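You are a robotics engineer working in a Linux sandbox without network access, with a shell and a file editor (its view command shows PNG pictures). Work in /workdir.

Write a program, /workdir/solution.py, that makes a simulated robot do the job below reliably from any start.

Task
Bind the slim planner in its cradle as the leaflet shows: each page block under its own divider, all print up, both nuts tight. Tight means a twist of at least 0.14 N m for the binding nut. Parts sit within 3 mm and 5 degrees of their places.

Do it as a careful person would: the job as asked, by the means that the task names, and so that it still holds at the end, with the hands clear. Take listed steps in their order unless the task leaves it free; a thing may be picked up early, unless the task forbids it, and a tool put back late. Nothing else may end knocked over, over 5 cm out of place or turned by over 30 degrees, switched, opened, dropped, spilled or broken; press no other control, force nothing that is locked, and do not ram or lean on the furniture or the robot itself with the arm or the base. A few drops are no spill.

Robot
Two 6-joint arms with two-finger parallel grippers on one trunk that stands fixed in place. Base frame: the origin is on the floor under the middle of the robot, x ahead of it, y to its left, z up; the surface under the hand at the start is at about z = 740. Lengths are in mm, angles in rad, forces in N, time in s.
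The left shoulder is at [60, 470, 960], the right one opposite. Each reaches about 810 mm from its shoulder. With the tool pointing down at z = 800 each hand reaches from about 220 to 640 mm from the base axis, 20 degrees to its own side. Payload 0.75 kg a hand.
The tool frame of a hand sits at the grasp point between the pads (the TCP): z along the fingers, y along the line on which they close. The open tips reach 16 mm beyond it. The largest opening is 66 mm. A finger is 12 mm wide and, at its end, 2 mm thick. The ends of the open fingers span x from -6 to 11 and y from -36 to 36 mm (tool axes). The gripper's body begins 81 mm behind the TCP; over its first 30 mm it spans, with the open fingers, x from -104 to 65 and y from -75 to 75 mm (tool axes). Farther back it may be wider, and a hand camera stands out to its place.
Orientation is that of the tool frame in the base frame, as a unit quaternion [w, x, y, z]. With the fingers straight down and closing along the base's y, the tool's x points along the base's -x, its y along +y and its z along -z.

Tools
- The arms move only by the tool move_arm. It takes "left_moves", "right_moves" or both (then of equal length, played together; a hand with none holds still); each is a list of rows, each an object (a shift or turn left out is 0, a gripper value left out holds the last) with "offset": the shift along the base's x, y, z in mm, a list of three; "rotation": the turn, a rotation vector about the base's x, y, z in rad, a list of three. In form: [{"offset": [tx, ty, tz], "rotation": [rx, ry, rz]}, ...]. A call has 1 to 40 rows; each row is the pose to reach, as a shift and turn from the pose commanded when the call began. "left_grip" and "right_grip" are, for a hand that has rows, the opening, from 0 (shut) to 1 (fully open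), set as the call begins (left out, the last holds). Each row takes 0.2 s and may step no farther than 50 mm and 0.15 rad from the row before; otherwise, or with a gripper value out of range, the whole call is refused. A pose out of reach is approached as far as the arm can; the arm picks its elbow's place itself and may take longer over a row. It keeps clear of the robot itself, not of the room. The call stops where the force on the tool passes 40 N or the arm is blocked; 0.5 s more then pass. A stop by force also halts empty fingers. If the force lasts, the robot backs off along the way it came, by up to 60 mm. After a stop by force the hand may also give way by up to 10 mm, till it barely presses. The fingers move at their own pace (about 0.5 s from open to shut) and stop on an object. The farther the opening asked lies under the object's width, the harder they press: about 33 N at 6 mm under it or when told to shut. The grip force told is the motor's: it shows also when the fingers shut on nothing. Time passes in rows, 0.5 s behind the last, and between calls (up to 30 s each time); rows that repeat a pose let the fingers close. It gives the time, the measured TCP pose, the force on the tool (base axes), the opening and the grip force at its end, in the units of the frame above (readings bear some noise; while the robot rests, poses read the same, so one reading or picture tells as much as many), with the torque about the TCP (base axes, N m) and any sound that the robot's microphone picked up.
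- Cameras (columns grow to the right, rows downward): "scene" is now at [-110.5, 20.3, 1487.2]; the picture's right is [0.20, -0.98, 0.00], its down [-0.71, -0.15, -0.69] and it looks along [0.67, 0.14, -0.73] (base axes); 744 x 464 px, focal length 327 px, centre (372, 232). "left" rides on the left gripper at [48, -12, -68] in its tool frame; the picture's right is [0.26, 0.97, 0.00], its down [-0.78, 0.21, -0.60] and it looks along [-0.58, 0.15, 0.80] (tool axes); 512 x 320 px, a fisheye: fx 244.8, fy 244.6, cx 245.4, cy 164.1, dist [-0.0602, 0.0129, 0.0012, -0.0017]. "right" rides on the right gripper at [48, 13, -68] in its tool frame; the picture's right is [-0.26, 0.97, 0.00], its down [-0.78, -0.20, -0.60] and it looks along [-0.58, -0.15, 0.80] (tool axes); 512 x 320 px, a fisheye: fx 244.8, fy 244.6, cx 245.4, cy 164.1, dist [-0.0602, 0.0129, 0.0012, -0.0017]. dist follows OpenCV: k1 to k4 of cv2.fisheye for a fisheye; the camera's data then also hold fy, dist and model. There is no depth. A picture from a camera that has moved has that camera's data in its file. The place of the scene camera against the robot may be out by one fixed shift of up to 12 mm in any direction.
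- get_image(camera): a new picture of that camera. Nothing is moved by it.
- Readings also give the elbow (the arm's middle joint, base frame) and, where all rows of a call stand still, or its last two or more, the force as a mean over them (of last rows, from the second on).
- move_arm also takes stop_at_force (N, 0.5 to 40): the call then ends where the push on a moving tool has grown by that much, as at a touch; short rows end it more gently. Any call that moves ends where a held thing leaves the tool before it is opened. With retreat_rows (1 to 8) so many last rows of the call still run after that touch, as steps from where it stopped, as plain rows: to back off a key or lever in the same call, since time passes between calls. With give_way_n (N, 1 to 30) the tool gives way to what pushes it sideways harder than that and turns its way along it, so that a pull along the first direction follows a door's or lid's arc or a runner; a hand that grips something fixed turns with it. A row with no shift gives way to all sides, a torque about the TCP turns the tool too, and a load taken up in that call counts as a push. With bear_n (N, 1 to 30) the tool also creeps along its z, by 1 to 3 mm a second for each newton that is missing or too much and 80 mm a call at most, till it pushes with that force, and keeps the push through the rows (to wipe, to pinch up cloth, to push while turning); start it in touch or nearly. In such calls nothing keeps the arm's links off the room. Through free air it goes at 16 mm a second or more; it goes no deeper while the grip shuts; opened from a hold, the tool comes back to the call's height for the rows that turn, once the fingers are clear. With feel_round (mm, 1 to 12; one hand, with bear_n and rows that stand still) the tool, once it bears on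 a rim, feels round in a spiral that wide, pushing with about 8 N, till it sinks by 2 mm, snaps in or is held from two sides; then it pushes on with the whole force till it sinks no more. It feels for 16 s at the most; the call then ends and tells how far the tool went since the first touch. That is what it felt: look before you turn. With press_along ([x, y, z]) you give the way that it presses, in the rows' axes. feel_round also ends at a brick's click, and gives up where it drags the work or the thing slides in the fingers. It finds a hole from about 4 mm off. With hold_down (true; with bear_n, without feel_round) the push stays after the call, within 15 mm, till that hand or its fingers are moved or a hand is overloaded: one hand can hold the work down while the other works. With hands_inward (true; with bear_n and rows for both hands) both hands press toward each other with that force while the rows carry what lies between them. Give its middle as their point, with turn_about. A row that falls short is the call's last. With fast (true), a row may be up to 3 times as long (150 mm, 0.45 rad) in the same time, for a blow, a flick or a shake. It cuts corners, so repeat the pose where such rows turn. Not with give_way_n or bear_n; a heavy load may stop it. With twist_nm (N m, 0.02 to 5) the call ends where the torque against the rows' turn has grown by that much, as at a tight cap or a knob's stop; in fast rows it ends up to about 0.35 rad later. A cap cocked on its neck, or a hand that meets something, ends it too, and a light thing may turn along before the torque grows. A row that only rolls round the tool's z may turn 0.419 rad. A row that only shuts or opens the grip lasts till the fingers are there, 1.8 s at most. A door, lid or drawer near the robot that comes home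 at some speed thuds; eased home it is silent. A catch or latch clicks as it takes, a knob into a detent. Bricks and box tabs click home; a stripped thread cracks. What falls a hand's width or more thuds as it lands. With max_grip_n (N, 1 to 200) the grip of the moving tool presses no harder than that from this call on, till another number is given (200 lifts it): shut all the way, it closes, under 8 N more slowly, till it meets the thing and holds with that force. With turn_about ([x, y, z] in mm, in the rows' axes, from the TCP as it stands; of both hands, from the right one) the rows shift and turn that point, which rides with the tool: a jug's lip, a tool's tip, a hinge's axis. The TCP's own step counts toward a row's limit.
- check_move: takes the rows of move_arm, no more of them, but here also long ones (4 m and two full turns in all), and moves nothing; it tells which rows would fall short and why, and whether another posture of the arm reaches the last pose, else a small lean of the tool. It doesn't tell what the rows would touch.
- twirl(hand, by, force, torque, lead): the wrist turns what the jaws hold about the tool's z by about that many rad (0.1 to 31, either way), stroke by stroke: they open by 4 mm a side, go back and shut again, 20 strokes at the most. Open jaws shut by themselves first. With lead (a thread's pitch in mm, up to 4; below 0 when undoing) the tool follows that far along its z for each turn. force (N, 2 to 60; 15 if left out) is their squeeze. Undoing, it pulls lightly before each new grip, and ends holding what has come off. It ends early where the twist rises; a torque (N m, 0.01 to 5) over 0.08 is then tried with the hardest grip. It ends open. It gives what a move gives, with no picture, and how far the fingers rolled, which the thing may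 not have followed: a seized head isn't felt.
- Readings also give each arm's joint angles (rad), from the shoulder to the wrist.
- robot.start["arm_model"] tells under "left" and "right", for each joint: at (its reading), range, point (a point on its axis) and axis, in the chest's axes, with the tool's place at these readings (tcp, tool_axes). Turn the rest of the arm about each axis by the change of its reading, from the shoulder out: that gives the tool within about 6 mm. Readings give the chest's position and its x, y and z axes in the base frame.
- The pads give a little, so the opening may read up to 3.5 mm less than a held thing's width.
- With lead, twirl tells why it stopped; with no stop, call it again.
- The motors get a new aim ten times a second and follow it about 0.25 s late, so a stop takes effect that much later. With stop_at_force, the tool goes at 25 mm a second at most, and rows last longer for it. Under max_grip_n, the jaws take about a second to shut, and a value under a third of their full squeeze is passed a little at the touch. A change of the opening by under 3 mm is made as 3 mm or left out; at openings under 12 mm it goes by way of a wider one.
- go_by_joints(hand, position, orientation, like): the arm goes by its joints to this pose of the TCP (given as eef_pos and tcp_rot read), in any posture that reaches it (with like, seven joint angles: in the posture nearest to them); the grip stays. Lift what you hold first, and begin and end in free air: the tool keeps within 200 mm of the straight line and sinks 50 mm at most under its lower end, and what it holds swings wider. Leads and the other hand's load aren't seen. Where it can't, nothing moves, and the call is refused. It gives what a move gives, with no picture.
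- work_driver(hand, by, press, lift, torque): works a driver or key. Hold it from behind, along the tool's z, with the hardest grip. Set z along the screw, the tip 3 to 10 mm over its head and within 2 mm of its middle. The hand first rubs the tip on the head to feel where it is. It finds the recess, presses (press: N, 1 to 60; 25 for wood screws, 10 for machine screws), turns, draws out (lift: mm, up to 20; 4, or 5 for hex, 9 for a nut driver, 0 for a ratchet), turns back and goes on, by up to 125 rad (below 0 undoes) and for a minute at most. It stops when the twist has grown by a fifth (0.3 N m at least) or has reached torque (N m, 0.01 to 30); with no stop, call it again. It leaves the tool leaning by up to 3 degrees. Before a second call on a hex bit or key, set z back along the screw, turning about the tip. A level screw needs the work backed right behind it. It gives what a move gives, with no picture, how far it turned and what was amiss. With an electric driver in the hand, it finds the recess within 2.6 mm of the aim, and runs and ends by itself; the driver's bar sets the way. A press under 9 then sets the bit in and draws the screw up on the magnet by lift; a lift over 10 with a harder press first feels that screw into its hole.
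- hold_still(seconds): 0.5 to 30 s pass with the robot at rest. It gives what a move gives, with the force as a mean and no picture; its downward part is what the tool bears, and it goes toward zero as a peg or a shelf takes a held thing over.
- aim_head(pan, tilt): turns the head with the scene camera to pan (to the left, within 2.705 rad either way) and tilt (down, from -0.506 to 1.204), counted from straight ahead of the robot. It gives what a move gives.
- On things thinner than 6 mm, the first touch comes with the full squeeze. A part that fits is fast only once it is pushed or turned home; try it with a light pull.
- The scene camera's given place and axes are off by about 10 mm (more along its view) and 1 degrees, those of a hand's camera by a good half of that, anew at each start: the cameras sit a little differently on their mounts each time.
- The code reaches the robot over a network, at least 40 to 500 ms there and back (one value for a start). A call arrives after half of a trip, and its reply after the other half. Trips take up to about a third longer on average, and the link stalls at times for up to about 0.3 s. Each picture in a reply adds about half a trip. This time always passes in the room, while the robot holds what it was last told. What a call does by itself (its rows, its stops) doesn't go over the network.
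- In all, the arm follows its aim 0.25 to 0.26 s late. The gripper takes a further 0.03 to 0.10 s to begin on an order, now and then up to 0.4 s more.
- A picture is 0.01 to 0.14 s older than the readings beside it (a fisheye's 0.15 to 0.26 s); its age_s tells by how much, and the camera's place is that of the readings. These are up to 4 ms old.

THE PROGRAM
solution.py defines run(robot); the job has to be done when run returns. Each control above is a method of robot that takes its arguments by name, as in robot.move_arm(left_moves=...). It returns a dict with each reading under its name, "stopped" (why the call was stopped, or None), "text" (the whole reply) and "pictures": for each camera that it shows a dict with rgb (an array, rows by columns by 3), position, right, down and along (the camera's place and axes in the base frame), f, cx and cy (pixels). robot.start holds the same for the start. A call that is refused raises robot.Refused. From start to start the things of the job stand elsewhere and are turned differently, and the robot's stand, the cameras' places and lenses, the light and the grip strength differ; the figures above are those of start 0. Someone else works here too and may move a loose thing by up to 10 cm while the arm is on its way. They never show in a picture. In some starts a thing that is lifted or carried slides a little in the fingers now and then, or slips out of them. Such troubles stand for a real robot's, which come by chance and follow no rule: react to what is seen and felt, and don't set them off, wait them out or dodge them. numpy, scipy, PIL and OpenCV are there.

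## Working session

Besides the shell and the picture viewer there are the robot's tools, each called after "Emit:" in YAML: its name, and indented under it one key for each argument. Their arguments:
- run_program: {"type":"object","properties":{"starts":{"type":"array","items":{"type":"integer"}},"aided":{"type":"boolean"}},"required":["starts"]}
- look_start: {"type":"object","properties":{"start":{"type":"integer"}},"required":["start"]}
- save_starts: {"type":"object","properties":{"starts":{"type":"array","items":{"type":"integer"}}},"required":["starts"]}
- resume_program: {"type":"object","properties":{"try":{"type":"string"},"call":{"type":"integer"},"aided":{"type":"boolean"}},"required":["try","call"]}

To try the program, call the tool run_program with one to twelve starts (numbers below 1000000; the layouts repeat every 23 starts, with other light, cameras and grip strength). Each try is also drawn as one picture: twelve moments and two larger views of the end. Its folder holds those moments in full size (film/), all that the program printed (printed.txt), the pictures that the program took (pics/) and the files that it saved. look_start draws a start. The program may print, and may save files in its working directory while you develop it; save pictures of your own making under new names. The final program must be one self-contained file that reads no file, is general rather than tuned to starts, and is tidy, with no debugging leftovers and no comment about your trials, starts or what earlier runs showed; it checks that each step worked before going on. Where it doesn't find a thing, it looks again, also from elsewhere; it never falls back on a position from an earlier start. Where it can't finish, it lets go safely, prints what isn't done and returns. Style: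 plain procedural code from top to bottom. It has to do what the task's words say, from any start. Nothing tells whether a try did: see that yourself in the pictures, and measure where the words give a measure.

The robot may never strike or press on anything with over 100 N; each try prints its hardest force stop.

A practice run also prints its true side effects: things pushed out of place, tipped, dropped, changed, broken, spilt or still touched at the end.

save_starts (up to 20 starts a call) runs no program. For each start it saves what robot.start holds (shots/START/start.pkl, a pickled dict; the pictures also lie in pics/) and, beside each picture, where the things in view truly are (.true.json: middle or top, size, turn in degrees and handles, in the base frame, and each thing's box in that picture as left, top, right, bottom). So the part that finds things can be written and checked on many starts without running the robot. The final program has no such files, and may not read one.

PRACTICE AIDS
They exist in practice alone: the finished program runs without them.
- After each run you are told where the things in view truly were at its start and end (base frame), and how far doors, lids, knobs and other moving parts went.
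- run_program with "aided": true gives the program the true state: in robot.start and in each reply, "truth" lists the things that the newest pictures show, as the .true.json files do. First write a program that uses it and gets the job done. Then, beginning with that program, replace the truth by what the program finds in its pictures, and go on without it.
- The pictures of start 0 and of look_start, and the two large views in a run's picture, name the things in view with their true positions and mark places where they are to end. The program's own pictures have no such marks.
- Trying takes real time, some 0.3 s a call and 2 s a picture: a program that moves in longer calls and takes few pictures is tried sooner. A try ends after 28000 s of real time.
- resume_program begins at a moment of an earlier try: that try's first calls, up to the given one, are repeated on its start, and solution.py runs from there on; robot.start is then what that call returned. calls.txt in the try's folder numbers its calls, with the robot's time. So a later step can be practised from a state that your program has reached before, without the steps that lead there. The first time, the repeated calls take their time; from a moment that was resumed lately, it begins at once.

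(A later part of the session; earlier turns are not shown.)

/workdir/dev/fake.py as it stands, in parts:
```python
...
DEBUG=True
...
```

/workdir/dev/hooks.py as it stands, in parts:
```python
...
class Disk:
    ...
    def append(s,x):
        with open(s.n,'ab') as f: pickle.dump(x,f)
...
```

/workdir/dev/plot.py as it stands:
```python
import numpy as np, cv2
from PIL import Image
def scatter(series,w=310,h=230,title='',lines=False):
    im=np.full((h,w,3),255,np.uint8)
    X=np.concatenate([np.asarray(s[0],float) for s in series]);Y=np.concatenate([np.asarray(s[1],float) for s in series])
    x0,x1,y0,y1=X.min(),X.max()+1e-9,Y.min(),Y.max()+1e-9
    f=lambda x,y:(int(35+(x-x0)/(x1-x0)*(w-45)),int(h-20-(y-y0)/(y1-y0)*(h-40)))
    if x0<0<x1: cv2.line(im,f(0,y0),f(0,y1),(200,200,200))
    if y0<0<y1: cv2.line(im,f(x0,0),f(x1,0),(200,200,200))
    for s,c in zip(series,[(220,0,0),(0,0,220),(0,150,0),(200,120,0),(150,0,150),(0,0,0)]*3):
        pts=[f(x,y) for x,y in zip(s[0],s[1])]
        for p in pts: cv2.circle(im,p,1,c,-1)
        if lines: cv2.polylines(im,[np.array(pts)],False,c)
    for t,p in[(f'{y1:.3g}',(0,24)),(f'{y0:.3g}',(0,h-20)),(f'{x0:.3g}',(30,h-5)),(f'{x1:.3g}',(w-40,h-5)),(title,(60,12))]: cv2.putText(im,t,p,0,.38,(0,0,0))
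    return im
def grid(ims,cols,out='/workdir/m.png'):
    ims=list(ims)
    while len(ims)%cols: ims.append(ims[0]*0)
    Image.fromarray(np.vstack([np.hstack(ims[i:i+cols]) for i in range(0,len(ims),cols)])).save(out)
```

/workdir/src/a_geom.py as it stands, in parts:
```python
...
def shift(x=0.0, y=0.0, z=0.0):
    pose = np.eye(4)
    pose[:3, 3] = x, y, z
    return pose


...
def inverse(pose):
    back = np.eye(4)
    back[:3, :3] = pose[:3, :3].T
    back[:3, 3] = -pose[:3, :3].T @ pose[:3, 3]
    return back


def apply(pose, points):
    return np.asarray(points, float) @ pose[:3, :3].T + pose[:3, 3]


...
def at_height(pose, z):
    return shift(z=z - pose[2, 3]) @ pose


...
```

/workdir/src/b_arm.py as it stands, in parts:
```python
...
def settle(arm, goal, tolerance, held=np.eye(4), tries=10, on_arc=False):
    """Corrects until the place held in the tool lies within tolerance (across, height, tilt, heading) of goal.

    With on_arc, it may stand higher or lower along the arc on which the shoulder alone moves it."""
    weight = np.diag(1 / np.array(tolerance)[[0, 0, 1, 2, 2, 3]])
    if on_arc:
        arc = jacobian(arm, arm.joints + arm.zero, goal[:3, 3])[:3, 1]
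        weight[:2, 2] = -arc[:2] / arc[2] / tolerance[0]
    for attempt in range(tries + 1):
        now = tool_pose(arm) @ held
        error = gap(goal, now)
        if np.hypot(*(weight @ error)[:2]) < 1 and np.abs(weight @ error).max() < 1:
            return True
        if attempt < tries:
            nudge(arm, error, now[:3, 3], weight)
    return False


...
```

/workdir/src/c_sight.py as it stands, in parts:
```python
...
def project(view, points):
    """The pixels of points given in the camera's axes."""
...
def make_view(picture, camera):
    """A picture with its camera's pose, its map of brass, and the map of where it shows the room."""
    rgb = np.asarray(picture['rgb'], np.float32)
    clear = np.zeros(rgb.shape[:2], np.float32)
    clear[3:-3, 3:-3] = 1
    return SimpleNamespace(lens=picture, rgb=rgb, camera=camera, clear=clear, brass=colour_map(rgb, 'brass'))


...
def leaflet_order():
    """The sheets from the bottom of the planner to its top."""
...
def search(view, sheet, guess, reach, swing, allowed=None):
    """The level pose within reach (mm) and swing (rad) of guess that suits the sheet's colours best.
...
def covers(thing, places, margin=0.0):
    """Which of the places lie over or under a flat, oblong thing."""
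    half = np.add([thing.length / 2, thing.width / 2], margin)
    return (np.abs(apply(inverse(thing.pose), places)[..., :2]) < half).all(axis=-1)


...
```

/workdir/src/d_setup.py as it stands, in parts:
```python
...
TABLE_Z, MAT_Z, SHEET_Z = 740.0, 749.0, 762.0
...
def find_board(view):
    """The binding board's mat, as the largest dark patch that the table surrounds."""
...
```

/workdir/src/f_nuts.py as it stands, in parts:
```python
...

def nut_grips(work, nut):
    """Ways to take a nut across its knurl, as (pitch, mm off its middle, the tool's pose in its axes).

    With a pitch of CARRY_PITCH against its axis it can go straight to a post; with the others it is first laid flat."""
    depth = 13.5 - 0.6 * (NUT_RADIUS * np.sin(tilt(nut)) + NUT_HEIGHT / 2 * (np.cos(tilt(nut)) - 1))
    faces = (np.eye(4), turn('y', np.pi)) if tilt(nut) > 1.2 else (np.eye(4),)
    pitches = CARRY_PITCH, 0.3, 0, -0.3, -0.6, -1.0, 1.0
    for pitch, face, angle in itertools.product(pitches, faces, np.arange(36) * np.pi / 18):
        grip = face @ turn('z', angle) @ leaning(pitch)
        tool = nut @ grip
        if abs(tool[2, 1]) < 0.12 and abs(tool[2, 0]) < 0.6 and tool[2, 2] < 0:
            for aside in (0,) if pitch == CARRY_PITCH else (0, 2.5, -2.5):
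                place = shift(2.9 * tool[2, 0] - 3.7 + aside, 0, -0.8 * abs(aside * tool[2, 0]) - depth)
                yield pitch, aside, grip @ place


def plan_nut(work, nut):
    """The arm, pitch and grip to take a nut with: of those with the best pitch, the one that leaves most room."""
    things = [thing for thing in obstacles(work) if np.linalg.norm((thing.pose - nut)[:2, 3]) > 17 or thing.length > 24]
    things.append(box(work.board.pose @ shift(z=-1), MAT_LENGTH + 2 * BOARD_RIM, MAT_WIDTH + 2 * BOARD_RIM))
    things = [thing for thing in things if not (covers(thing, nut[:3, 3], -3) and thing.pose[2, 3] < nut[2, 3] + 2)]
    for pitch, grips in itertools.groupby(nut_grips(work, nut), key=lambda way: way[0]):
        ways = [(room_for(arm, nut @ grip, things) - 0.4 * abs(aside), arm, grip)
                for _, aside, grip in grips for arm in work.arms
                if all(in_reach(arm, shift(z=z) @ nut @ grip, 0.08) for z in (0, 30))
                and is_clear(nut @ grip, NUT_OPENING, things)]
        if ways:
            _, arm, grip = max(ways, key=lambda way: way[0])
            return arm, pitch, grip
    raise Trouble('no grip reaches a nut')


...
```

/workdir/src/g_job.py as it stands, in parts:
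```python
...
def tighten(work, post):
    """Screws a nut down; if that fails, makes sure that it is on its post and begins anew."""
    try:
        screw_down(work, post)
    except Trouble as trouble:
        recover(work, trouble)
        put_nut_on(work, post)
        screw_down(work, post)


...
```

```bash
cd /workdir && python3 - <<'EOF'
p='src/b_arm.py'; t=open(p).read()
a='Corrects until the place held in the tool lies within tolerance (across, height, tilt, heading) of goal.'
assert a in t
t=t.replace(a,"Corrects until held, a pose in the tool's axes, is within tolerance (across, height, tilt, heading) of goal.")
open(p,'w').write(t)
p='src/g_job.py'; t=open(p).read()
a='''    except Trouble as trouble:
        print(f'Stopped'''
assert a in t
t=t.replace(a,'''    except (Trouble, np.linalg.LinAlgError) as trouble:
        print(f'Stopped''')
open(p,'w').write(t)
EOF
cat > dev/final.sh <<'EOF'
cd /workdir; cat src/*.py | grep -v DEBUG > solution.py; python3 -m py_compile solution.py
EOF
sh dev/final.sh; wc -l solution.py; grep -n -B3 -A2 '^# ------' solution.py | cut -c1-90 | head -120; awk 'length>120' solution.py | wc -l; cat dev/lib.py | head -30; python3 dev/fake.py 2>&1 | tail -20
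```

```text
1754 solution.py
18-    """A step did not work out; the text tells which."""
19-
20-
21:# ---------------------------------------------------------------- poses (4 x 4, mm and
22-
23-def shift(x=0.0, y=0.0, z=0.0):
--
87-    return turn('x', roll) @ turn('y', -pitch) @ turn('x', np.pi)
88-
89-
90:# ---------------------------------------------------------------- the arms
91-
92-UPPER_ARM, FOREARM, HAND = (59.5, 300.0), 300.0, 199.8
--
303-          like=np.insert(aim, 2, 0).tolist())
304-    arm.aim = aim
305-
306:# ---------------------------------------------------------------- pictures
307-
308-HUES = dict(pink=(353, 22, 0.28), yellow=(50, 14, 0.52), green=(106, 28, 0.3), teal=(1
--
374-        cv2.polylines(view.clear, [outline], True, 0, 7)
375-
376-
377:# ---------------------------------------------------------------- fitting outlines to
378-
379-def find_edges(view, image, pose, points, along, outward, window, least):
--
461-    return np.linalg.inv(np.linalg.cholesky(spread))
462-
463-
464:# ---------------------------------------------------------------- the sheets
465-# A sheet's pose lies in the middle of its printed face, with x along it and y toward 
466-
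--
616-    mat.pose = mat.pose @ shift(*change[:2]) @ turn('z', change[2])
617-
618-
619:# ---------------------------------------------------------------- the nuts
620-# A nut's pose lies in its middle, with z along its bore.
621-
--
734-    return brightness(0.7, 0.5) / brightness(4.5, NUT_HEIGHT / 2)
735-
736-
737:# ---------------------------------------------------------------- calibration
738-
739-def calibrate(arms, sheets, sightings):
--
766-    return left
767-
768-
769:# ---------------------------------------------------------------- getting to know the
770-
771-TABLE_Z, MAT_Z, SHEET_Z = 740.0, 749.0, 762.0
--
898-    work.rests = [sheet.pose @ shift(z=-sheet.thickness) for sheet in work.loose]
899-
900-
901:# ---------------------------------------------------------------- keeping clear
902-
903-FINGER_TIP = np.array([0.0, 0.0, 16.0])
--
1030-    return shift(*arc / arc[2] * height) @ pose
1031-
1032-
1033:# ---------------------------------------------------------------- handling the sheet
1034-
1035-LYING = [6, 6, 2, 0.003, 0.003, 0.1]
--
1376-    raise Trouble(f'the {sheet.name} could not be put on the posts')
1377-
1378-
1379:# ---------------------------------------------------------------- putting the nuts o
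1380-
1381-NUT_OPENING, NUT_GRIP_N, CARRY_PITCH = 31, 22, 0.58
--
1611-    raise Trouble('a nut could not be put on its post')
1612-
1613-
1614:# ---------------------------------------------------------------- tightening the nut
1615-# The far post is beyond the reach of upright fingers. So they lean, and swing round 
1616-
--
1691-        raise Trouble('a nut binds before it is down on the cover')
1692-
1693-
1694:# ---------------------------------------------------------------- the job
1695-
1696-def prepare(work):
0
import glob,sys,pickle,time
sys.path.insert(0,'/workdir/dev')
exec(''.join(open(f).read() for f in sorted(glob.glob('/workdir/src/*.py'))))
from PIL import Image
from plot import grid, scatter
np.set_printoptions(precision=2,suppress=True,linewidth=200)
START=pickle.load(open('/workdir/shots/0/start.pkl','rb'))
def new_arm(name): return make_arm(SimpleNamespace(start=START),name)
def old_view(arm,e):
    take_reading(arm,e['prev']); v=make_view(e['pic'],tool_pose(arm)@arm.mount); v.arm,v.joints,v.opening=arm,arm.joints.copy(),arm.opening; mask_fingers(v); return v
def old_pics(s): return [e for e in pickle.load(open(f'/workdir/runs/009_start{s}/log.pkl','rb')) if e['kind']=='pic']
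def draw(view,items,k=1,mask=True,crop=None):
    im=view.rgb.copy()
    if mask: im[...,2]+=60*(1-view.clear)
    im=np.clip(im,0,255).astype(np.uint8)
    if k!=1: im=cv2.resize(im,None,fx=k,fy=k,interpolation=cv2.INTER_CUBIC)
    for P,c in items:
        for u in project(view,apply(inverse(view.camera),P)).reshape(-1,2):
            u=np.round((u+.5)*k-.5).astype(int)
            if 0<=u[0]<im.shape[1] and 0<=u[1]<im.shape[0]: im[u[1],u[0]]=c
    return im
def ortho(view,pose,L=90,W=45,k=5,pts=None):
    x,y=np.meshgrid(np.arange(-L,L,1/k),np.arange(W,-W,-1/k))
    px=project(view,apply(inverse(view.camera)@pose,np.stack([x,y,0*x],-1))).astype(np.float32)
    o=np.clip(cv2.remap(view.rgb,px[...,0],px[...,1],cv2.INTER_CUBIC),0,255).astype(np.uint8)
    if pts is not None:
        for p in pts: cv2.circle(o,(int(round((p[0]+L)*k)),int(round((W-p[1])*k))),1,(255,0,0),-1)
    return o
def entries(run,name='log'):
    import os
   stroke 22 0.0 -0.0;   stroke 23 0.0 -0.0;   on post [-3.3 -2.5 -0.8] 0.33 0.2
   stroke 24 0.0 -0.0;   stroke 25 0.0 0.3;   on post [-3.3 -2.5 -0.8] 0.33 0.2
   stroke 26 0.0 0.3;   on post [-3.3 -2.5 -0.8] 0.33 0.2
[136]
right True
[ 0.26  0.38 25.6 ]
[ 0.34  0.5  15.36]
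[0.46 0.7  5.53]
   on stack pink block [-12.    -6.    40.    -0.13] 0.0 0.54 False
   touch -14.7
True
   touch -14.7
True
(array([[-0.87,  0.  , -0.5 , 59.95],
       [ 0.08,  0.99, -0.14,  2.21],
       [ 0.49, -0.16, -0.86,  5.12],
       [ 0.  ,  0.  ,  0.  ,  1.  ]]), array([[ -1.  ,  -0.01,   0.  , 485.14],
       [  0.01,  -1.  ,   0.  , 208.4 ],
       [  0.  ,   0.  ,   1.  , 763.17],
       [  0.  ,   0.  ,   0.  ,   1.  ]]))
```

```bash
cd /workdir && cat > dev/lint.py <<'EOF'
import ast,builtins,sys,symtable
src=open('solution.py').read(); tree=ast.parse(src)
top=set(dir(builtins))
st=symtable.symtable(src,'s','exec')
defined={s.get_name() for s in st.get_symbols() if s.is_assigned() or s.is_imported() or s.is_namespace()}
used=set()
def walk(t):
    for s in t.get_symbols():
        if s.is_referenced() and (s.is_global() or t is st):
            used.add(s.get_name())
            if s.get_name() not in defined|top: print('undefined',s.get_name(),t.get_name())
    for c in t.get_children(): walk(c)
walk(st)
print('unused globals',sorted(defined-used))
for f in ast.walk(tree):
    if isinstance(f,ast.FunctionDef):
        loads={n.id for n in ast.walk(f) if isinstance(n,ast.Name) and isinstance(n.ctx,ast.Load)}
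        stores={n.id for n in ast.walk(f) if isinstance(n,ast.Name) and isinstance(n.ctx,ast.Store)}|{a.arg for a in f.args.args}
        un=stores-loads-{'_'}
        if un: print('unused in',f.name,un)
EOF
python3 dev/lint.py
```

```text
unused globals ['least_squares', 'run']
unused in nut_grips {'work'}
```

```bash
cd /workdir && sed -i '/^from scipy.optimize import least_squares/d' src/a_geom.py && sed -i 's/def nut_grips(work, nut)/def nut_grips(nut)/; s/nut_grips(work, nut), key/nut_grips(nut), key/' src/f_nuts.py && sed -i '1i\\' src/c_sight.py && sh dev/final.sh && python3 dev/lint.py && sed -n 300,310p solution.py && cp -r src src_bak_041 && cp solution.py dev/final_041.py && md5sum solution.py && df -h /workdir | tail -1
```

```text
unused globals ['run']
    orientation = np.roll(Rotation.from_matrix(pose[:3, :3]).as_quat(), 1)
    order(arm, 'go_by_joints', hand=arm.name, position=pose[:3, 3].tolist(), orientation=orientation.tolist(),
          like=np.insert(aim, 2, 0).tolist())
    arm.aim = aim


# ---------------------------------------------------------------- pictures

HUES = dict(pink=(353, 22, 0.28), yellow=(50, 14, 0.52), green=(106, 28, 0.3), teal=(173, 20, 0.38),
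            blue=(212, 16, 0.27))  # middle, spread, least saturation
PAINTS = dict(pink=(230, 100, 120), yellow=(250, 210, 40), green=(80, 190, 60), teal=(20, 130, 115),
2bd825ad6a13086d6c68a1cf724624d2  solution.py
/dev/vda        252G  6.7G   75G   9% /
```

Emit:
run_program:
  starts: [70,73,76,77,78,79,81,83,85,87,88,90]

```text
start 70: the program ran to its end; ended at 1891 s after 1147 calls; force stops 0; side effects: none; picture: runs/041_start70/film.png
truly, at the start (base frame, mm): page block middle [480.0, -207.0, 760.0], turned -90.0 degrees; tab divider middle [480.0, 299.0, 758.0], turned -90.0 degrees; page block middle [622.0, 270.0, 760.0], turned 0.0 degrees; tab divider middle [480.0, -121.0, 758.0], turned -90.0 degrees; page block middle [480.0, 213.0, 760.0], turned -90.0 degrees; tab divider middle [480.0, -301.0, 758.0], turned -90.0 degrees; page block middle [622.0, 80.0, 760.0], turned 0.0 degrees; tab divider middle [480.0, 119.0, 758.0], turned -90.0 degrees; planner front cover middle [625.0, -110.0, 758.0], turned 0.0 degrees; binding nut middle [690.0, -309.0, 745.0], turned 85.0 degrees; binding nut middle [519.0, -358.0, 754.0], turned 116.0 degrees; planner back cover middle [485.0, 0.0, 788.0], turned -90.0 degrees; binding board middle [525.0, 0.0, 753.0], turned -90.0 degrees
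truly, at the end (base frame, mm): page block middle [486.0, 3.0, 769.0], turned -90.0 degrees; tab divider middle [486.0, -1.0, 774.0], turned -90.0 degrees; page block middle [486.0, 4.0, 778.0], turned -90.0 degrees; tab divider middle [486.0, 0.0, 783.0], turned -90.0 degrees; page block middle [485.0, 4.0, 787.0], turned -90.0 degrees; tab divider middle [486.0, 0.0, 792.0], turned -90.0 degrees; page block middle [485.0, 4.0, 796.0], turned -90.0 degrees; tab divider middle [486.0, 0.0, 801.0], turned -91.0 degrees; planner front cover middle [486.0, 0.0, 803.0], turned -90.0 degrees; binding nut middle [536.0, 20.0, 810.0], turned 58.0 degrees; binding nut middle [436.0, 21.0, 810.0], turned 11.0 degrees; caddy middle [335.0, -730.0, 757.0], turned -90.0 degrees; burnisher middle [185.0, -690.0, 752.0], turned -86.0 degrees
Trying again: the right arm did not get through: stopped in row 5 (right hand): the held thing left the tool; the commanded pose is now the measured one.
The planner is bound.

start 73: the program ran to its end; ended at 1949 s after 1177 calls; force stops 0; side effects: none; picture: runs/041_start73/film.png
truly, at the start (base frame, mm): page block middle [480.0, -207.0, 760.0], turned -90.0 degrees; tab divider middle [480.0, 299.0, 758.0], turned -90.0 degrees; page block middle [622.0, 270.0, 760.0], turned 0.0 degrees; tab divider middle [480.0, -121.0, 758.0], turned -90.0 degrees; page block middle [480.0, 213.0, 760.0], turned -90.0 degrees; tab divider middle [480.0, -301.0, 758.0], turned -90.0 degrees; page block middle [622.0, 80.0, 760.0], turned 0.0 degrees; tab divider middle [480.0, 119.0, 758.0], turned -90.0 degrees; planner front cover middle [625.0, -110.0, 758.0], turned 0.0 degrees; binding nut middle [645.0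, -360.0, 754.0], turned 16.0 degrees; planner back cover middle [485.0, 0.0, 788.0], turned -90.0 degrees; binding board middle [525.0, 0.0, 753.0], turned -90.0 degrees
truly, at the end (base frame, mm): page block middle [486.0, 5.0, 769.0], turned -90.0 degrees; tab divider middle [486.0, 1.0, 774.0], turned -90.0 degrees; page block middle [486.0, 5.0, 778.0], turned -90.0 degrees; tab divider middle [485.0, 1.0, 783.0], turned -90.0 degrees; page block middle [485.0, 5.0, 787.0], turned -90.0 degrees; tab divider middle [485.0, 1.0, 792.0], turned -90.0 degrees; page block middle [655.0, 63.0, 757.0], turned 172.0 degrees; tab divider middle [480.0, 120.0, 758.0], turned -90.0 degrees; planner front cover middle [625.0, -110.0, 758.0], turned 0.0 degrees; binding nut middle [685.0, -305.0, 745.0], turned -14.0 degrees; binding nut middle [645.0, -360.0, 754.0], turned 16.0 degrees; caddy middle [335.0, -730.0, 757.0], turned -90.0 degrees; burnisher middle [185.0, -690.0, 752.0], turned -86.0 degrees
Trying again: the right arm did not get through: stopped in row 5 (right hand): the held thing left the tool; the commanded pose is now the measured one.
Trying again: the left arm did not get through: stopped in row 5 (left hand): the held thing left the tool; the commanded pose is now the measured one.
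Trying again: the blue block is not to be found.
Trying again: the blue block is not to be found.
Trying again: the blue block is not to be found.
Trying again: the blue block is not to be found.
Trying again: the blue block is not to be found.
Trying again: the blue block is not to be found.
Trying again: the blue block is not to be found.
Trying again: the blue block is not to be found.
Trying again: the blue block is not to be found.
Trying again: the blue block is not to be found.
Trying again: the blue block is not to be found.
Stopped: the blue block could not be put on the posts. Not done: blue block, blue divider, front cover, putting the nuts on, tightening the nuts.

start 76: the program ran to its end; ended at 1978 s after 1282 calls; force stops 0; side effects: none; picture: runs/041_start76/film.png
truly, at the start (base frame, mm): page block middle [480.0, -207.0, 760.0], turned -90.0 degrees; tab divider middle [480.0, 299.0, 758.0], turned -90.0 degrees; page block middle [622.0, 270.0, 760.0], turned 0.0 degrees; tab divider middle [480.0, -121.0, 758.0], turned -90.0 degrees; page block middle [480.0, 213.0, 760.0], turned -90.0 degrees; tab divider middle [480.0, -301.0, 758.0], turned -90.0 degrees; page block middle [622.0, 80.0, 760.0], turned 0.0 degrees; tab divider middle [480.0, 119.0, 758.0], turned -90.0 degrees; planner front cover middle [625.0, -110.0, 758.0], turned 0.0 degrees; binding nut middle [594.0, -236.0, 754.0], turned -164.0 degrees; binding nut middle [584.0, -325.0, 754.0], turned 124.0 degrees; planner back cover middle [485.0, 0.0, 788.0], turned -90.0 degrees; binding board middle [525.0, 0.0, 753.0], turned -90.0 degrees
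truly, at the end (base frame, mm): page block middle [493.0, -6.0, 769.0], turned -91.0 degrees; tab divider middle [492.0, -10.0, 774.0], turned -91.0 degrees; page block middle [492.0, -6.0, 778.0], turned -91.0 degrees; tab divider middle [493.0, -10.0, 783.0], turned -91.0 degrees; page block middle [493.0, -6.0, 787.0], turned -91.0 degrees; tab divider middle [493.0, -10.0, 792.0], turned -90.0 degrees; page block middle [492.0, -5.0, 796.0], turned -90.0 degrees; tab divider middle [493.0, -10.0, 801.0], turned -90.0 degrees; planner front cover middle [492.0, -9.0, 803.0], turned -91.0 degrees; binding nut middle [542.0, 11.0, 810.0], turned 111.0 degrees; binding nut middle [442.0, 12.0, 810.0], turned 66.0 degrees; caddy middle [335.0, -730.0, 757.0], turned -90.0 degrees; burnisher middle [185.0, -690.0, 752.0], turned -86.0 degrees
Trying again: the blue block slipped out.
Trying again: the left arm did not get through: stopped in row 4 (left hand): the held thing left the tool; the commanded pose is now the measured one.
Trying again: a post is not to be seen.
The planner is bound.

start 77: the program ran to its end; ended at 77 s after 46 calls; force stops 0; side effects: none; picture: runs/041_start77/film.png
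truly, at the start (base frame, mm): page block middle [480.0, -207.0, 760.0], turned -90.0 degrees; tab divider middle [480.0, 299.0, 758.0], turned -90.0 degrees; page block middle [622.0, 270.0, 760.0], turned 0.0 degrees; tab divider middle [480.0, -121.0, 758.0], turned -90.0 degrees; page block middle [480.0, 213.0, 760.0], turned -90.0 degrees; tab divider middle [480.0, -301.0, 758.0], turned -90.0 degrees; page block middle [622.0, 80.0, 760.0], turned 0.0 degrees; tab divider middle [480.0, 119.0, 758.0], turned -90.0 degrees; planner front cover middle [625.0, -110.0, 758.0], turned 0.0 degrees; binding nut middle [579.0, -235.0, 754.0], turned -85.0 degrees; binding nut middle [503.0, -372.0, 754.0], turned -102.0 degrees; planner back cover middle [485.0, 0.0, 788.0], turned -90.0 degrees; binding board middle [525.0, 0.0, 753.0], turned -90.0 degrees
truly, at the end (base frame, mm): page block middle [480.0, -207.0, 760.0], turned -90.0 degrees; tab divider middle [480.0, 299.0, 758.0], turned -90.0 degrees; page block middle [622.0, 270.0, 760.0], turned 0.0 degrees; tab divider middle [480.0, -121.0, 758.0], turned -90.0 degrees; page block middle [480.0, 213.0, 760.0], turned -90.0 degrees; tab divider middle [480.0, -301.0, 758.0], turned -90.0 degrees; page block middle [622.0, 80.0, 760.0], turned 0.0 degrees; tab divider middle [480.0, 119.0, 758.0], turned -90.0 degrees; planner front cover middle [625.0, -110.0, 758.0], turned 0.0 degrees; binding nut middle [579.0, -235.0, 754.0], turned -85.0 degrees; binding nut middle [503.0, -372.0, 754.0], turned -102.0 degrees; caddy middle [335.0, -730.0, 757.0], turned -90.0 degrees; burnisher middle [185.0, -690.0, 752.0], turned -86.0 degrees
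Trying again: the board with all its sheets is not to be seen.
Trying again: the board with all its sheets is not to be seen.
Stopped: the board with all its sheets is not to be seen. Not done: pink block, pink divider, yellow block, yellow divider, green block, green divider, blue block, blue divider, front cover, putting the nuts on, tightening the nuts.

start 78: the program ran to its end; ended at 1732 s after 1122 calls; force stops 0; side effects: none; picture: runs/041_start78/film.png
truly, at the start (base frame, mm): page block middle [480.0, -207.0, 760.0], turned -90.0 degrees; tab divider middle [480.0, 299.0, 758.0], turned -90.0 degrees; page block middle [622.0, 270.0, 760.0], turned 0.0 degrees; tab divider middle [480.0, -121.0, 758.0], turned -90.0 degrees; page block middle [480.0, 213.0, 760.0], turned -90.0 degrees; tab divider middle [480.0, -301.0, 758.0], turned -90.0 degrees; page block middle [622.0, 80.0, 760.0], turned 0.0 degrees; tab divider middle [480.0, 119.0, 758.0], turned -90.0 degrees; planner front cover middle [625.0, -110.0, 758.0], turned 0.0 degrees; binding nut middle [645.0, -298.0, 754.0], turned 48.0 degrees; binding nut middle [528.0, -362.0, 754.0], turned -156.0 degrees; planner back cover middle [485.0, 0.0, 788.0], turned -90.0 degrees; binding board middle [525.0, 0.0, 753.0], turned -90.0 degrees
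truly, at the end (base frame, mm): page block middle [486.0, 2.0, 769.0], turned -91.0 degrees; tab divider middle [487.0, -3.0, 774.0], turned -90.0 degrees; page block middle [486.0, 2.0, 778.0], turned -91.0 degrees; tab divider middle [487.0, -2.0, 783.0], turned -91.0 degrees; page block middle [487.0, 1.0, 787.0], turned -90.0 degrees; tab divider middle [487.0, -3.0, 792.0], turned -90.0 degrees; page block middle [487.0, 1.0, 796.0], turned -90.0 degrees; tab divider middle [487.0, -2.0, 801.0], turned -90.0 degrees; planner front cover middle [486.0, -2.0, 803.0], turned -90.0 degrees; binding nut middle [536.0, 19.0, 810.0], turned 47.0 degrees; binding nut middle [436.0, 19.0, 810.0], turned -76.0 degrees; caddy middle [335.0, -730.0, 757.0], turned -90.0 degrees; burnisher middle [185.0, -690.0, 752.0], turned -86.0 degrees
Trying again: the left arm did not get through: stopped in row 12 (left hand): the held thing left the tool; the commanded pose is now the measured one.
The planner is bound.

start 79: the program ran to its end; ended at 1817 s after 1165 calls; force stops 0; side effects: none; picture: runs/041_start79/film.png
truly, at the start (base frame, mm): page block middle [480.0, -207.0, 760.0], turned -90.0 degrees; tab divider middle [480.0, 299.0, 758.0], turned -90.0 degrees; page block middle [622.0, 270.0, 760.0], turned 0.0 degrees; tab divider middle [480.0, -121.0, 758.0], turned -90.0 degrees; page block middle [480.0, 213.0, 760.0], turned -90.0 degrees; tab divider middle [480.0, -301.0, 758.0], turned -90.0 degrees; page block middle [622.0, 80.0, 760.0], turned 0.0 degrees; tab divider middle [480.0, 119.0, 758.0], turned -90.0 degrees; planner front cover middle [625.0, -110.0, 758.0], turned 0.0 degrees; binding nut middle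 [587.0, -226.0, 754.0], turned -59.0 degrees; binding nut middle [514.0, -360.0, 754.0], turned 106.0 degrees; planner back cover middle [485.0, 0.0, 788.0], turned -90.0 degrees; binding board middle [525.0, 0.0, 753.0], turned -90.0 degrees
truly, at the end (base frame, mm): page block middle [487.0, 1.0, 769.0], turned -90.0 degrees; tab divider middle [487.0, -2.0, 774.0], turned -91.0 degrees; page block middle [487.0, 2.0, 778.0], turned -91.0 degrees; tab divider middle [487.0, -2.0, 783.0], turned -91.0 degrees; page block middle [487.0, 2.0, 787.0], turned -91.0 degrees; tab divider middle [488.0, -2.0, 792.0], turned -91.0 degrees; page block middle [487.0, 2.0, 796.0], turned -91.0 degrees; tab divider middle [488.0, -3.0, 801.0], turned -90.0 degrees; planner front cover middle [488.0, -2.0, 803.0], turned -90.0 degrees; binding nut middle [537.0, 18.0, 810.0], turned -125.0 degrees; binding nut middle [437.0, 19.0, 810.0], turned -6.0 degrees; caddy middle [335.0, -730.0, 757.0], turned -90.0 degrees; burnisher middle [185.0, -690.0, 752.0], turned -86.0 degrees
The planner is bound.

start 81: the program ran to its end; ended at 1888 s after 1248 calls; force stops 0; side effects: none; picture: runs/041_start81/film.png
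truly, at the start (base frame, mm): page block middle [480.0, -207.0, 760.0], turned -90.0 degrees; tab divider middle [480.0, 299.0, 758.0], turned -90.0 degrees; page block middle [622.0, 270.0, 760.0], turned 0.0 degrees; tab divider middle [480.0, -121.0, 758.0], turned -90.0 degrees; page block middle [480.0, 213.0, 760.0], turned -90.0 degrees; tab divider middle [480.0, -301.0, 758.0], turned -90.0 degrees; page block middle [622.0, 80.0, 760.0], turned 0.0 degrees; tab divider middle [480.0, 119.0, 758.0], turned -90.0 degrees; planner front cover middle [625.0, -110.0, 758.0], turned 0.0 degrees; binding nut middle [599.0, -395.0, 745.0], turned 58.0 degrees; binding nut middle [502.0, -374.0, 754.0], turned -118.0 degrees; planner back cover middle [485.0, 0.0, 788.0], turned -90.0 degrees; binding board middle [525.0, 0.0, 753.0], turned -90.0 degrees
truly, at the end (base frame, mm): page block middle [486.0, 3.0, 769.0], turned -91.0 degrees; tab divider middle [486.0, -1.0, 774.0], turned -91.0 degrees; page block middle [485.0, 3.0, 778.0], turned -91.0 degrees; tab divider middle [486.0, -1.0, 783.0], turned -91.0 degrees; page block middle [485.0, 4.0, 787.0], turned -90.0 degrees; tab divider middle [485.0, 0.0, 792.0], turned -90.0 degrees; page block middle [485.0, 4.0, 796.0], turned -90.0 degrees; tab divider middle [485.0, 0.0, 801.0], turned -90.0 degrees; planner front cover middle [485.0, 0.0, 803.0], turned -90.0 degrees; binding nut middle [536.0, 20.0, 810.0], turned -63.0 degrees; binding nut middle [436.0, 21.0, 810.0], turned -48.0 degrees; caddy middle [335.0, -730.0, 757.0], turned -90.0 degrees; burnisher middle [185.0, -690.0, 752.0], turned -86.0 degrees
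The planner is bound.

start 83: the program ran to its end; ended at 1985 s after 1238 calls; force stops 0; side effects: none; picture: runs/041_start83/film.png
truly, at the start (base frame, mm): page block middle [480.0, -206.0, 760.0], turned -90.0 degrees; tab divider middle [480.0, 300.0, 758.0], turned -90.0 degrees; page block middle [621.0, 270.0, 760.0], turned 0.0 degrees; tab divider middle [480.0, -120.0, 758.0], turned -90.0 degrees; page block middle [480.0, 214.0, 760.0], turned -90.0 degrees; tab divider middle [480.0, -300.0, 758.0], turned -90.0 degrees; page block middle [621.0, 80.0, 760.0], turned 0.0 degrees; tab divider middle [480.0, 120.0, 758.0], turned -90.0 degrees; planner front cover middle [625.0, -110.0, 758.0], turned 0.0 degrees; binding nut middle [624.0, -370.0, 754.0], turned 63.0 degrees; binding nut middle [578.0, -393.0, 745.0], turned -103.0 degrees; planner back cover middle [485.0, 0.0, 788.0], turned -90.0 degrees; binding board middle [525.0, 0.0, 753.0], turned -90.0 degrees; planner leaflet middle [800.0, -99.0, 873.0], turned -88.0 degrees
truly, at the end (base frame, mm): page block middle [486.0, 3.0, 769.0], turned -91.0 degrees; tab divider middle [486.0, -1.0, 774.0], turned -90.0 degrees; page block middle [486.0, 3.0, 778.0], turned -91.0 degrees; tab divider middle [486.0, -1.0, 783.0], turned -91.0 degrees; page block middle [485.0, 3.0, 787.0], turned -91.0 degrees; tab divider middle [486.0, 0.0, 792.0], turned -90.0 degrees; page block middle [486.0, 4.0, 796.0], turned -90.0 degrees; planner front cover middle [485.0, -1.0, 803.0], turned -90.0 degrees; binding nut middle [536.0, 20.0, 810.0], turned 72.0 degrees; binding nut middle [436.0, 21.0, 810.0], turned 158.0 degrees; caddy middle [335.0, -730.0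, 757.0], turned -90.0 degrees; burnisher middle [185.0, -690.0, 752.0], turned -86.0 degrees
Trying again: the right arm did not get through: stopped in row 3 (right hand): the held thing left the tool; the commanded pose is now the measured one.
The planner is bound.

start 85: the program ran to its end; ended at 1792 s after 1097 calls; force stops 0; side effects: none; picture: runs/041_start85/film.png
truly, at the start (base frame, mm): page block middle [480.0, -207.0, 760.0], turned -90.0 degrees; tab divider middle [480.0, 299.0, 758.0], turned -90.0 degrees; page block middle [622.0, 270.0, 760.0], turned 0.0 degrees; tab divider middle [480.0, -121.0, 758.0], turned -90.0 degrees; page block middle [480.0, 213.0, 760.0], turned -90.0 degrees; tab divider middle [480.0, -301.0, 758.0], turned -90.0 degrees; page block middle [622.0, 80.0, 760.0], turned 0.0 degrees; tab divider middle [480.0, 119.0, 758.0], turned -90.0 degrees; planner front cover middle [625.0, -110.0, 758.0], turned 0.0 degrees; binding nut middle [517.0, -365.0, 754.0], turned -26.0 degrees; binding nut middle [590.0, -321.0, 754.0], turned 114.0 degrees; planner back cover middle [485.0, 0.0, 788.0], turned -90.0 degrees; binding board middle [525.0, 0.0, 753.0], turned -90.0 degrees
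truly, at the end (base frame, mm): page block middle [487.0, 3.0, 769.0], turned -91.0 degrees; tab divider middle [487.0, -1.0, 774.0], turned -91.0 degrees; page block middle [487.0, 3.0, 778.0], turned -91.0 degrees; tab divider middle [487.0, -1.0, 783.0], turned -91.0 degrees; page block middle [487.0, 3.0, 787.0], turned -90.0 degrees; tab divider middle [487.0, -1.0, 792.0], turned -90.0 degrees; page block middle [486.0, 3.0, 796.0], turned -90.0 degrees; tab divider middle [487.0, -1.0, 801.0], turned -90.0 degrees; planner front cover middle [486.0, 0.0, 803.0], turned -90.0 degrees; binding nut middle [437.0, 20.0, 810.0], turned 21.0 degrees; binding nut middle [537.0, 20.0, 810.0], turned 123.0 degrees; caddy middle [335.0, -730.0, 757.0], turned -90.0 degrees; burnisher middle [185.0, -690.0, 752.0], turned -86.0 degrees
Trying again: the left arm did not get through: stopped in row 5 (left hand): the held thing left the tool; the commanded pose is now the measured one.
The planner is bound.

start 87: the program ran to its end; ended at 1734 s after 1081 calls; force stops 0; side effects: none; picture: runs/041_start87/film.png
truly, at the start (base frame, mm): page block middle [480.0, -206.0, 760.0], turned -90.0 degrees; tab divider middle [480.0, 300.0, 758.0], turned -90.0 degrees; page block middle [621.0, 270.0, 760.0], turned 0.0 degrees; tab divider middle [480.0, -120.0, 758.0], turned -90.0 degrees; page block middle [480.0, 214.0, 760.0], turned -90.0 degrees; tab divider middle [480.0, -300.0, 758.0], turned -90.0 degrees; page block middle [621.0, 80.0, 760.0], turned 0.0 degrees; tab divider middle [480.0, 120.0, 758.0], turned -90.0 degrees; planner front cover middle [625.0, -110.0, 758.0], turned 0.0 degrees; binding nut middle [665.0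, -245.0, 754.0], turned 103.0 degrees; binding nut middle [501.0, -374.0, 754.0], turned -111.0 degrees; planner back cover middle [485.0, 0.0, 788.0], turned -90.0 degrees; binding board middle [525.0, 0.0, 753.0], turned -90.0 degrees
truly, at the end (base frame, mm): page block middle [487.0, 2.0, 769.0], turned -90.0 degrees; tab divider middle [487.0, -3.0, 774.0], turned -90.0 degrees; page block middle [487.0, 1.0, 778.0], turned -90.0 degrees; tab divider middle [487.0, -2.0, 783.0], turned -90.0 degrees; page block middle [487.0, 2.0, 787.0], turned -90.0 degrees; tab divider middle [486.0, -2.0, 792.0], turned -90.0 degrees; page block middle [487.0, 2.0, 796.0], turned -90.0 degrees; tab divider middle [487.0, -3.0, 801.0], turned -90.0 degrees; planner front cover middle [486.0, -2.0, 803.0], turned -90.0 degrees; binding nut middle [536.0, 19.0, 810.0], turned 44.0 degrees; binding nut middle [436.0, 19.0, 810.0], turned -31.0 degrees; caddy middle [335.0, -730.0, 757.0], turned -90.0 degrees; burnisher middle [185.0, -690.0, 752.0], turned -86.0 degrees
The planner is bound.

start 88: the program ran to its end; ended at 1699 s after 1091 calls; force stops 0; side effects: none; picture: runs/041_start88/film.png
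truly, at the start (base frame, mm): page block middle [480.0, -207.0, 760.0], turned -90.0 degrees; tab divider middle [480.0, 299.0, 758.0], turned -90.0 degrees; page block middle [622.0, 270.0, 760.0], turned 0.0 degrees; tab divider middle [480.0, -121.0, 758.0], turned -90.0 degrees; page block middle [480.0, 213.0, 760.0], turned -90.0 degrees; tab divider middle [480.0, -301.0, 758.0], turned -90.0 degrees; page block middle [622.0, 80.0, 760.0], turned 0.0 degrees; tab divider middle [480.0, 119.0, 758.0], turned -90.0 degrees; planner front cover middle [625.0, -110.0, 758.0], turned 0.0 degrees; binding nut middle [659.0, -318.0, 754.0], turned 86.0 degrees; binding nut middle [562.0, -392.0, 749.0], turned 4.0 degrees; planner back cover middle [485.0, 0.0, 788.0], turned -90.0 degrees; binding board middle [525.0, 0.0, 753.0], turned -90.0 degrees
truly, at the end (base frame, mm): page block middle [487.0, 2.0, 769.0], turned -90.0 degrees; tab divider middle [487.0, -2.0, 774.0], turned -90.0 degrees; page block middle [487.0, 2.0, 778.0], turned -90.0 degrees; tab divider middle [487.0, -2.0, 783.0], turned -90.0 degrees; page block middle [486.0, 2.0, 787.0], turned -90.0 degrees; tab divider middle [487.0, -2.0, 792.0], turned -90.0 degrees; page block middle [486.0, 2.0, 796.0], turned -90.0 degrees; tab divider middle [486.0, -1.0, 801.0], turned -90.0 degrees; planner front cover middle [486.0, -1.0, 803.0], turned -90.0 degrees; binding nut middle [536.0, 20.0, 810.0], turned 93.0 degrees; binding nut middle [436.0, 20.0, 810.0], turned -63.0 degrees; caddy middle [335.0, -730.0, 757.0], turned -90.0 degrees; burnisher middle [185.0, -690.0, 752.0], turned -86.0 degrees
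The planner is bound.

start 90: the program ran to its end; ended at 2461 s after 1398 calls; force stops 0; side effects: none; picture: runs/041_start90/film.png
truly, at the start (base frame, mm): page block middle [480.0, -206.0, 760.0], turned -90.0 degrees; tab divider middle [480.0, 300.0, 758.0], turned -90.0 degrees; page block middle [621.0, 270.0, 760.0], turned 0.0 degrees; tab divider middle [480.0, -120.0, 758.0], turned -90.0 degrees; page block middle [480.0, 214.0, 760.0], turned -90.0 degrees; tab divider middle [480.0, -300.0, 758.0], turned -90.0 degrees; page block middle [621.0, 80.0, 760.0], turned 0.0 degrees; tab divider middle [480.0, 120.0, 758.0], turned -90.0 degrees; planner front cover middle [625.0, -110.0, 758.0], turned 0.0 degrees; binding nut middle [647.0, -231.0, 754.0], turned 171.0 degrees; binding nut middle [608.0, -350.0, 754.0], turned 176.0 degrees; planner back cover middle [485.0, 0.0, 788.0], turned -90.0 degrees; binding board middle [525.0, 0.0, 753.0], turned -90.0 degrees
truly, at the end (base frame, mm): page block middle [486.0, 4.0, 769.0], turned -91.0 degrees; tab divider middle [486.0, -1.0, 774.0], turned -91.0 degrees; page block middle [486.0, 4.0, 778.0], turned -91.0 degrees; tab divider middle [485.0, 0.0, 783.0], turned -91.0 degrees; page block middle [486.0, 4.0, 787.0], turned -91.0 degrees; tab divider middle [486.0, 0.0, 792.0], turned -91.0 degrees; page block middle [486.0, 4.0, 796.0], turned -91.0 degrees; planner front cover middle [485.0, 1.0, 803.0], turned -90.0 degrees; binding nut middle [436.0, 22.0, 810.0], turned -120.0 degrees; binding nut middle [536.0, 21.0, 810.0], turned 167.0 degrees; caddy middle [335.0, -730.0, 757.0], turned -90.0 degrees; burnisher middle [185.0, -690.0, 752.0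], turned -86.0 degrees
Trying again: the nut has slid in the fingers.
The planner is bound.
```

View /workdir/runs/041_start73/film.png

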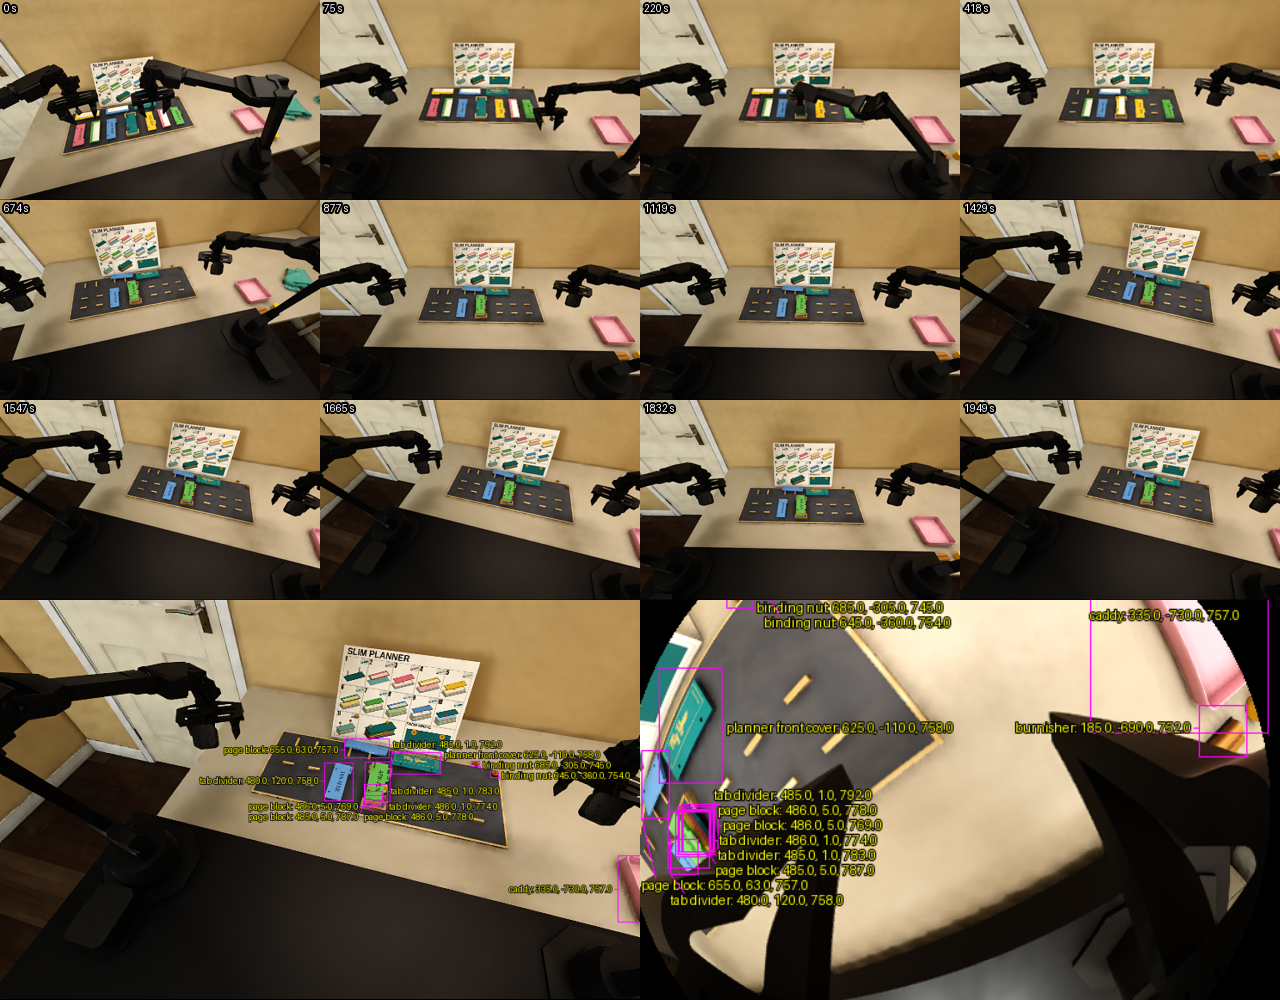

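```bash
cd /workdir; ls runs/041_start77 runs/041_start77/pics; ls runs/041_start73; ls runs/041_start73/pics | wc -l; head -5 runs/041_start73/calls.txt | cut -c1-200; cat runs/041_start73/pics/$(ls runs/041_start73/pics | grep json | sed -n 30p) | head -c 900
```

```text
runs/041_start77:
calls.txt
film
film.png
pics
printed.txt
solution.py

runs/041_start77/pics:
000_left.json
000_left.png
000_right.json
000_right.png
000_scene.json
000_scene.png
004_scene.json
004_scene.png
006_scene.json
006_scene.png
008_scene.json
008_scene.png
010_scene.json
010_scene.png
019_scene.json
019_scene.png
021_scene.json
021_scene.png
023_scene.json
023_scene.png
025_scene.json
025_scene.png
034_scene.json
034_scene.png
036_scene.json
036_scene.png
038_scene.json
038_scene.png
040_scene.json
040_scene.png
calls.txt
film
film.png
pics
printed.txt
solution.py
434
1 1.6 s go_by_joints
2 3.3 s go_by_joints
3 4.5 s aim_head
4 4.6 s get_image
5 9.0 s move_arm
{"position": [-121.3, -21.8, 1474.3], "right": [-0.2467, -0.9691, 0.0], "down": [-0.7883, 0.2007, -0.5816], "along": [0.5636, -0.1435, -0.8135], "f": 338.6, "cx": 372.0, "cy": 232.0, "age_s": 0.031}
```

```bash
cd /workdir && grep -n -i "left the\|stopped" runs/041_start73/calls.txt | head; ls runs/041_start73/pics | grep png | sed -n '150,215p' | tr '\n' ' '; sed -n '470,480p' runs/041_start73/calls.txt; cat dev/lib.py | sed -n '29,80p'
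```

```text
590_left.png 597_left.png 603_scene.png 608_left.png 614_left.png 623_left.png 629_scene.png 634_left.png 641_left.png 647_scene.png 652_left.png 659_left.png 665_scene.png 670_left.png 677_left.png 686_left.png 692_scene.png 697_left.png 703_left.png 709_scene.png 714_left.png 721_left.png 727_scene.png 732_left.png 739_left.png 748_left.png 753_scene.png 758_left.png 765_left.png 770_scene.png 775_left.png 782_left.png 788_scene.png 793_left.png 799_left.png 808_left.png 813_scene.png 818_left.png 824_left.png 830_scene.png 835_left.png 841_left.png 847_scene.png 852_left.png 858_left.png 867_left.png 872_scene.png 877_left.png 884_left.png 889_scene.png 894_left.png 900_left.png 905_scene.png 910_left.png 917_left.png 926_left.png 931_scene.png 936_left.png 943_left.png 949_scene.png 954_left.png 960_left.png 966_scene.png 971_left.png 977_left.png 986_left.png 470 566.2 s move_arm
471 567.4 s move_arm
472 568.7 s move_arm
473 569.8 s hold_still
474 569.9 s get_image
475 571.1 s move_arm
476 573.2 s move_arm
477 574.4 s move_arm
478 575.5 s move_arm
479 578.4 s move_arm
480 579.4 s move_arm
def entries(run,name='log'):
    import os
    if os.path.exists(f'/workdir/runs/{run}/{name}.pkl'):
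        yield from pickle.load(open(f'/workdir/runs/{run}/{name}.pkl','rb')); return
    f=open(f'/workdir/runs/{run}/{name}.pks','rb')
    while True:
        try: yield pickle.load(f)
        except EOFError: return
def view_of(e):
    arm=new_arm(e['arm']); arm.zero,arm.mount,arm.joints,arm.opening=e['zero'],e['mount'],e['joints'],e['opening']
    v=make_view(e['pic'],tool_pose(arm)@arm.mount); v.arm,v.joints,v.opening,v.tag,v.call=arm,e['joints'],e['opening'],e['tag'],e['call']; mask_fingers(v); return v
def load_views(run,a=0,b=10**9): return [view_of(e) for e in entries(run) if e['kind']=='view' and a<=e['call']<=b]
def state(run,n): return pickle.load(open(f'/workdir/runs/{run}/state_{n}.pkl','rb'))[0]
def lab(im,t):
    im=np.ascontiguousarray(im); cv2.putText(im,t,(4,14),0,.5,(255,255,0)); return im
```

View /workdir/runs/041_start77/pics/004_scene.png

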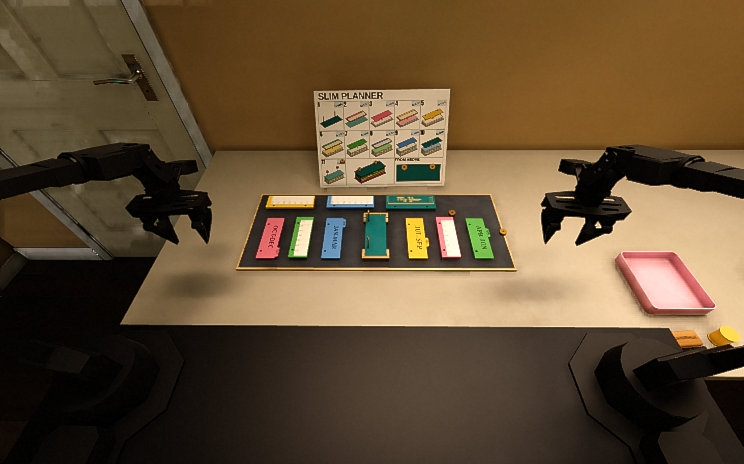

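```bash
cd /workdir && cat >> dev/lib.py <<'EOF'
import json
def pic_of(run,name):
    j=json.load(open(f'/workdir/runs/{run}/pics/{name}.json')); j['rgb']=np.array(Image.open(f'/workdir/runs/{run}/pics/{name}.png').convert('RGB')); return j
def scene_of(pic):
    camera=shift(*pic['position']); camera[:3,:3]=Rotation.from_matrix(np.c_[pic['right'],pic['down'],pic['along']]).as_matrix()
    return make_view(pic,camera)
EOF
cat > dev/t60.py <<'EOF'
exec(open('/workdir/dev/lib.py').read())
for n in ('004','006','008','010'):
    view=scene_of(pic_of('041_start77',n+'_scene'))
    board=find_board(view); print(n,board and board.pose[:3,3]); found=[]
    for sheet in leaflet_order() if board else []:
        sheet.pose,score=search(view,sheet,at_height(board.pose,SHEET_Z),420,np.pi,lambda places: covers(board,places,25)&~np.any([covers(o,places) for o in found],axis=0))
        px=project(view,apply(inverse(view.camera),sheet.pose[None,:3,3]))[0].round().astype(int)
        if n=='004' or score<.6: print('  ',sheet.name,sheet.pose[:2,3].round(),round(score,2),view.rgb[px[1],px[0]])
        if score>.45: found.append(sheet)
EOF
python3 dev/t60.py
```

```text
004 [552. -12. 749.]
   back cover [513.  -9.] 0.83 [ 26. 117. 104.]
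   pink block [ 513. -222.] 0.72 [255. 251. 224.]
   pink divider [501. 303.] 0.72 [229. 113. 113.]
   yellow block [654. 273.] 0.39 [224. 194. 154.]
   yellow divider [ 501. -129.] 0.72 [255. 218.  63.]
   green block [513. 213.] 0.72 [244. 218. 181.]
   green divider [ 501. -315.] 0.74 [131. 202.  89.]
   blue block [651.  78.] 0.69 [249. 226. 194.]
   blue divider [501. 117.] 0.76 [ 69. 106. 137.]
   front cover [ 648. -129.] 0.36 [186. 186. 146.]
006 [550.96 -10.74 749.  ]
   yellow block [653. 274.] 0.4 [215. 184. 142.]
   front cover [ 647. -128.] 0.51 [159. 179. 147.]
008 [553. -13. 749.]
   yellow block [652. 272.] 0.4 [209. 178. 137.]
   front cover [ 649. -124.] 0.5 [165. 183. 149.]
010 [548.55 -10.54 749.  ]
   yellow block [651. 271.] 0.42 [211. 182. 145.]
   front cover [ 645. -122.] 0.38 [187. 187. 147.]
```

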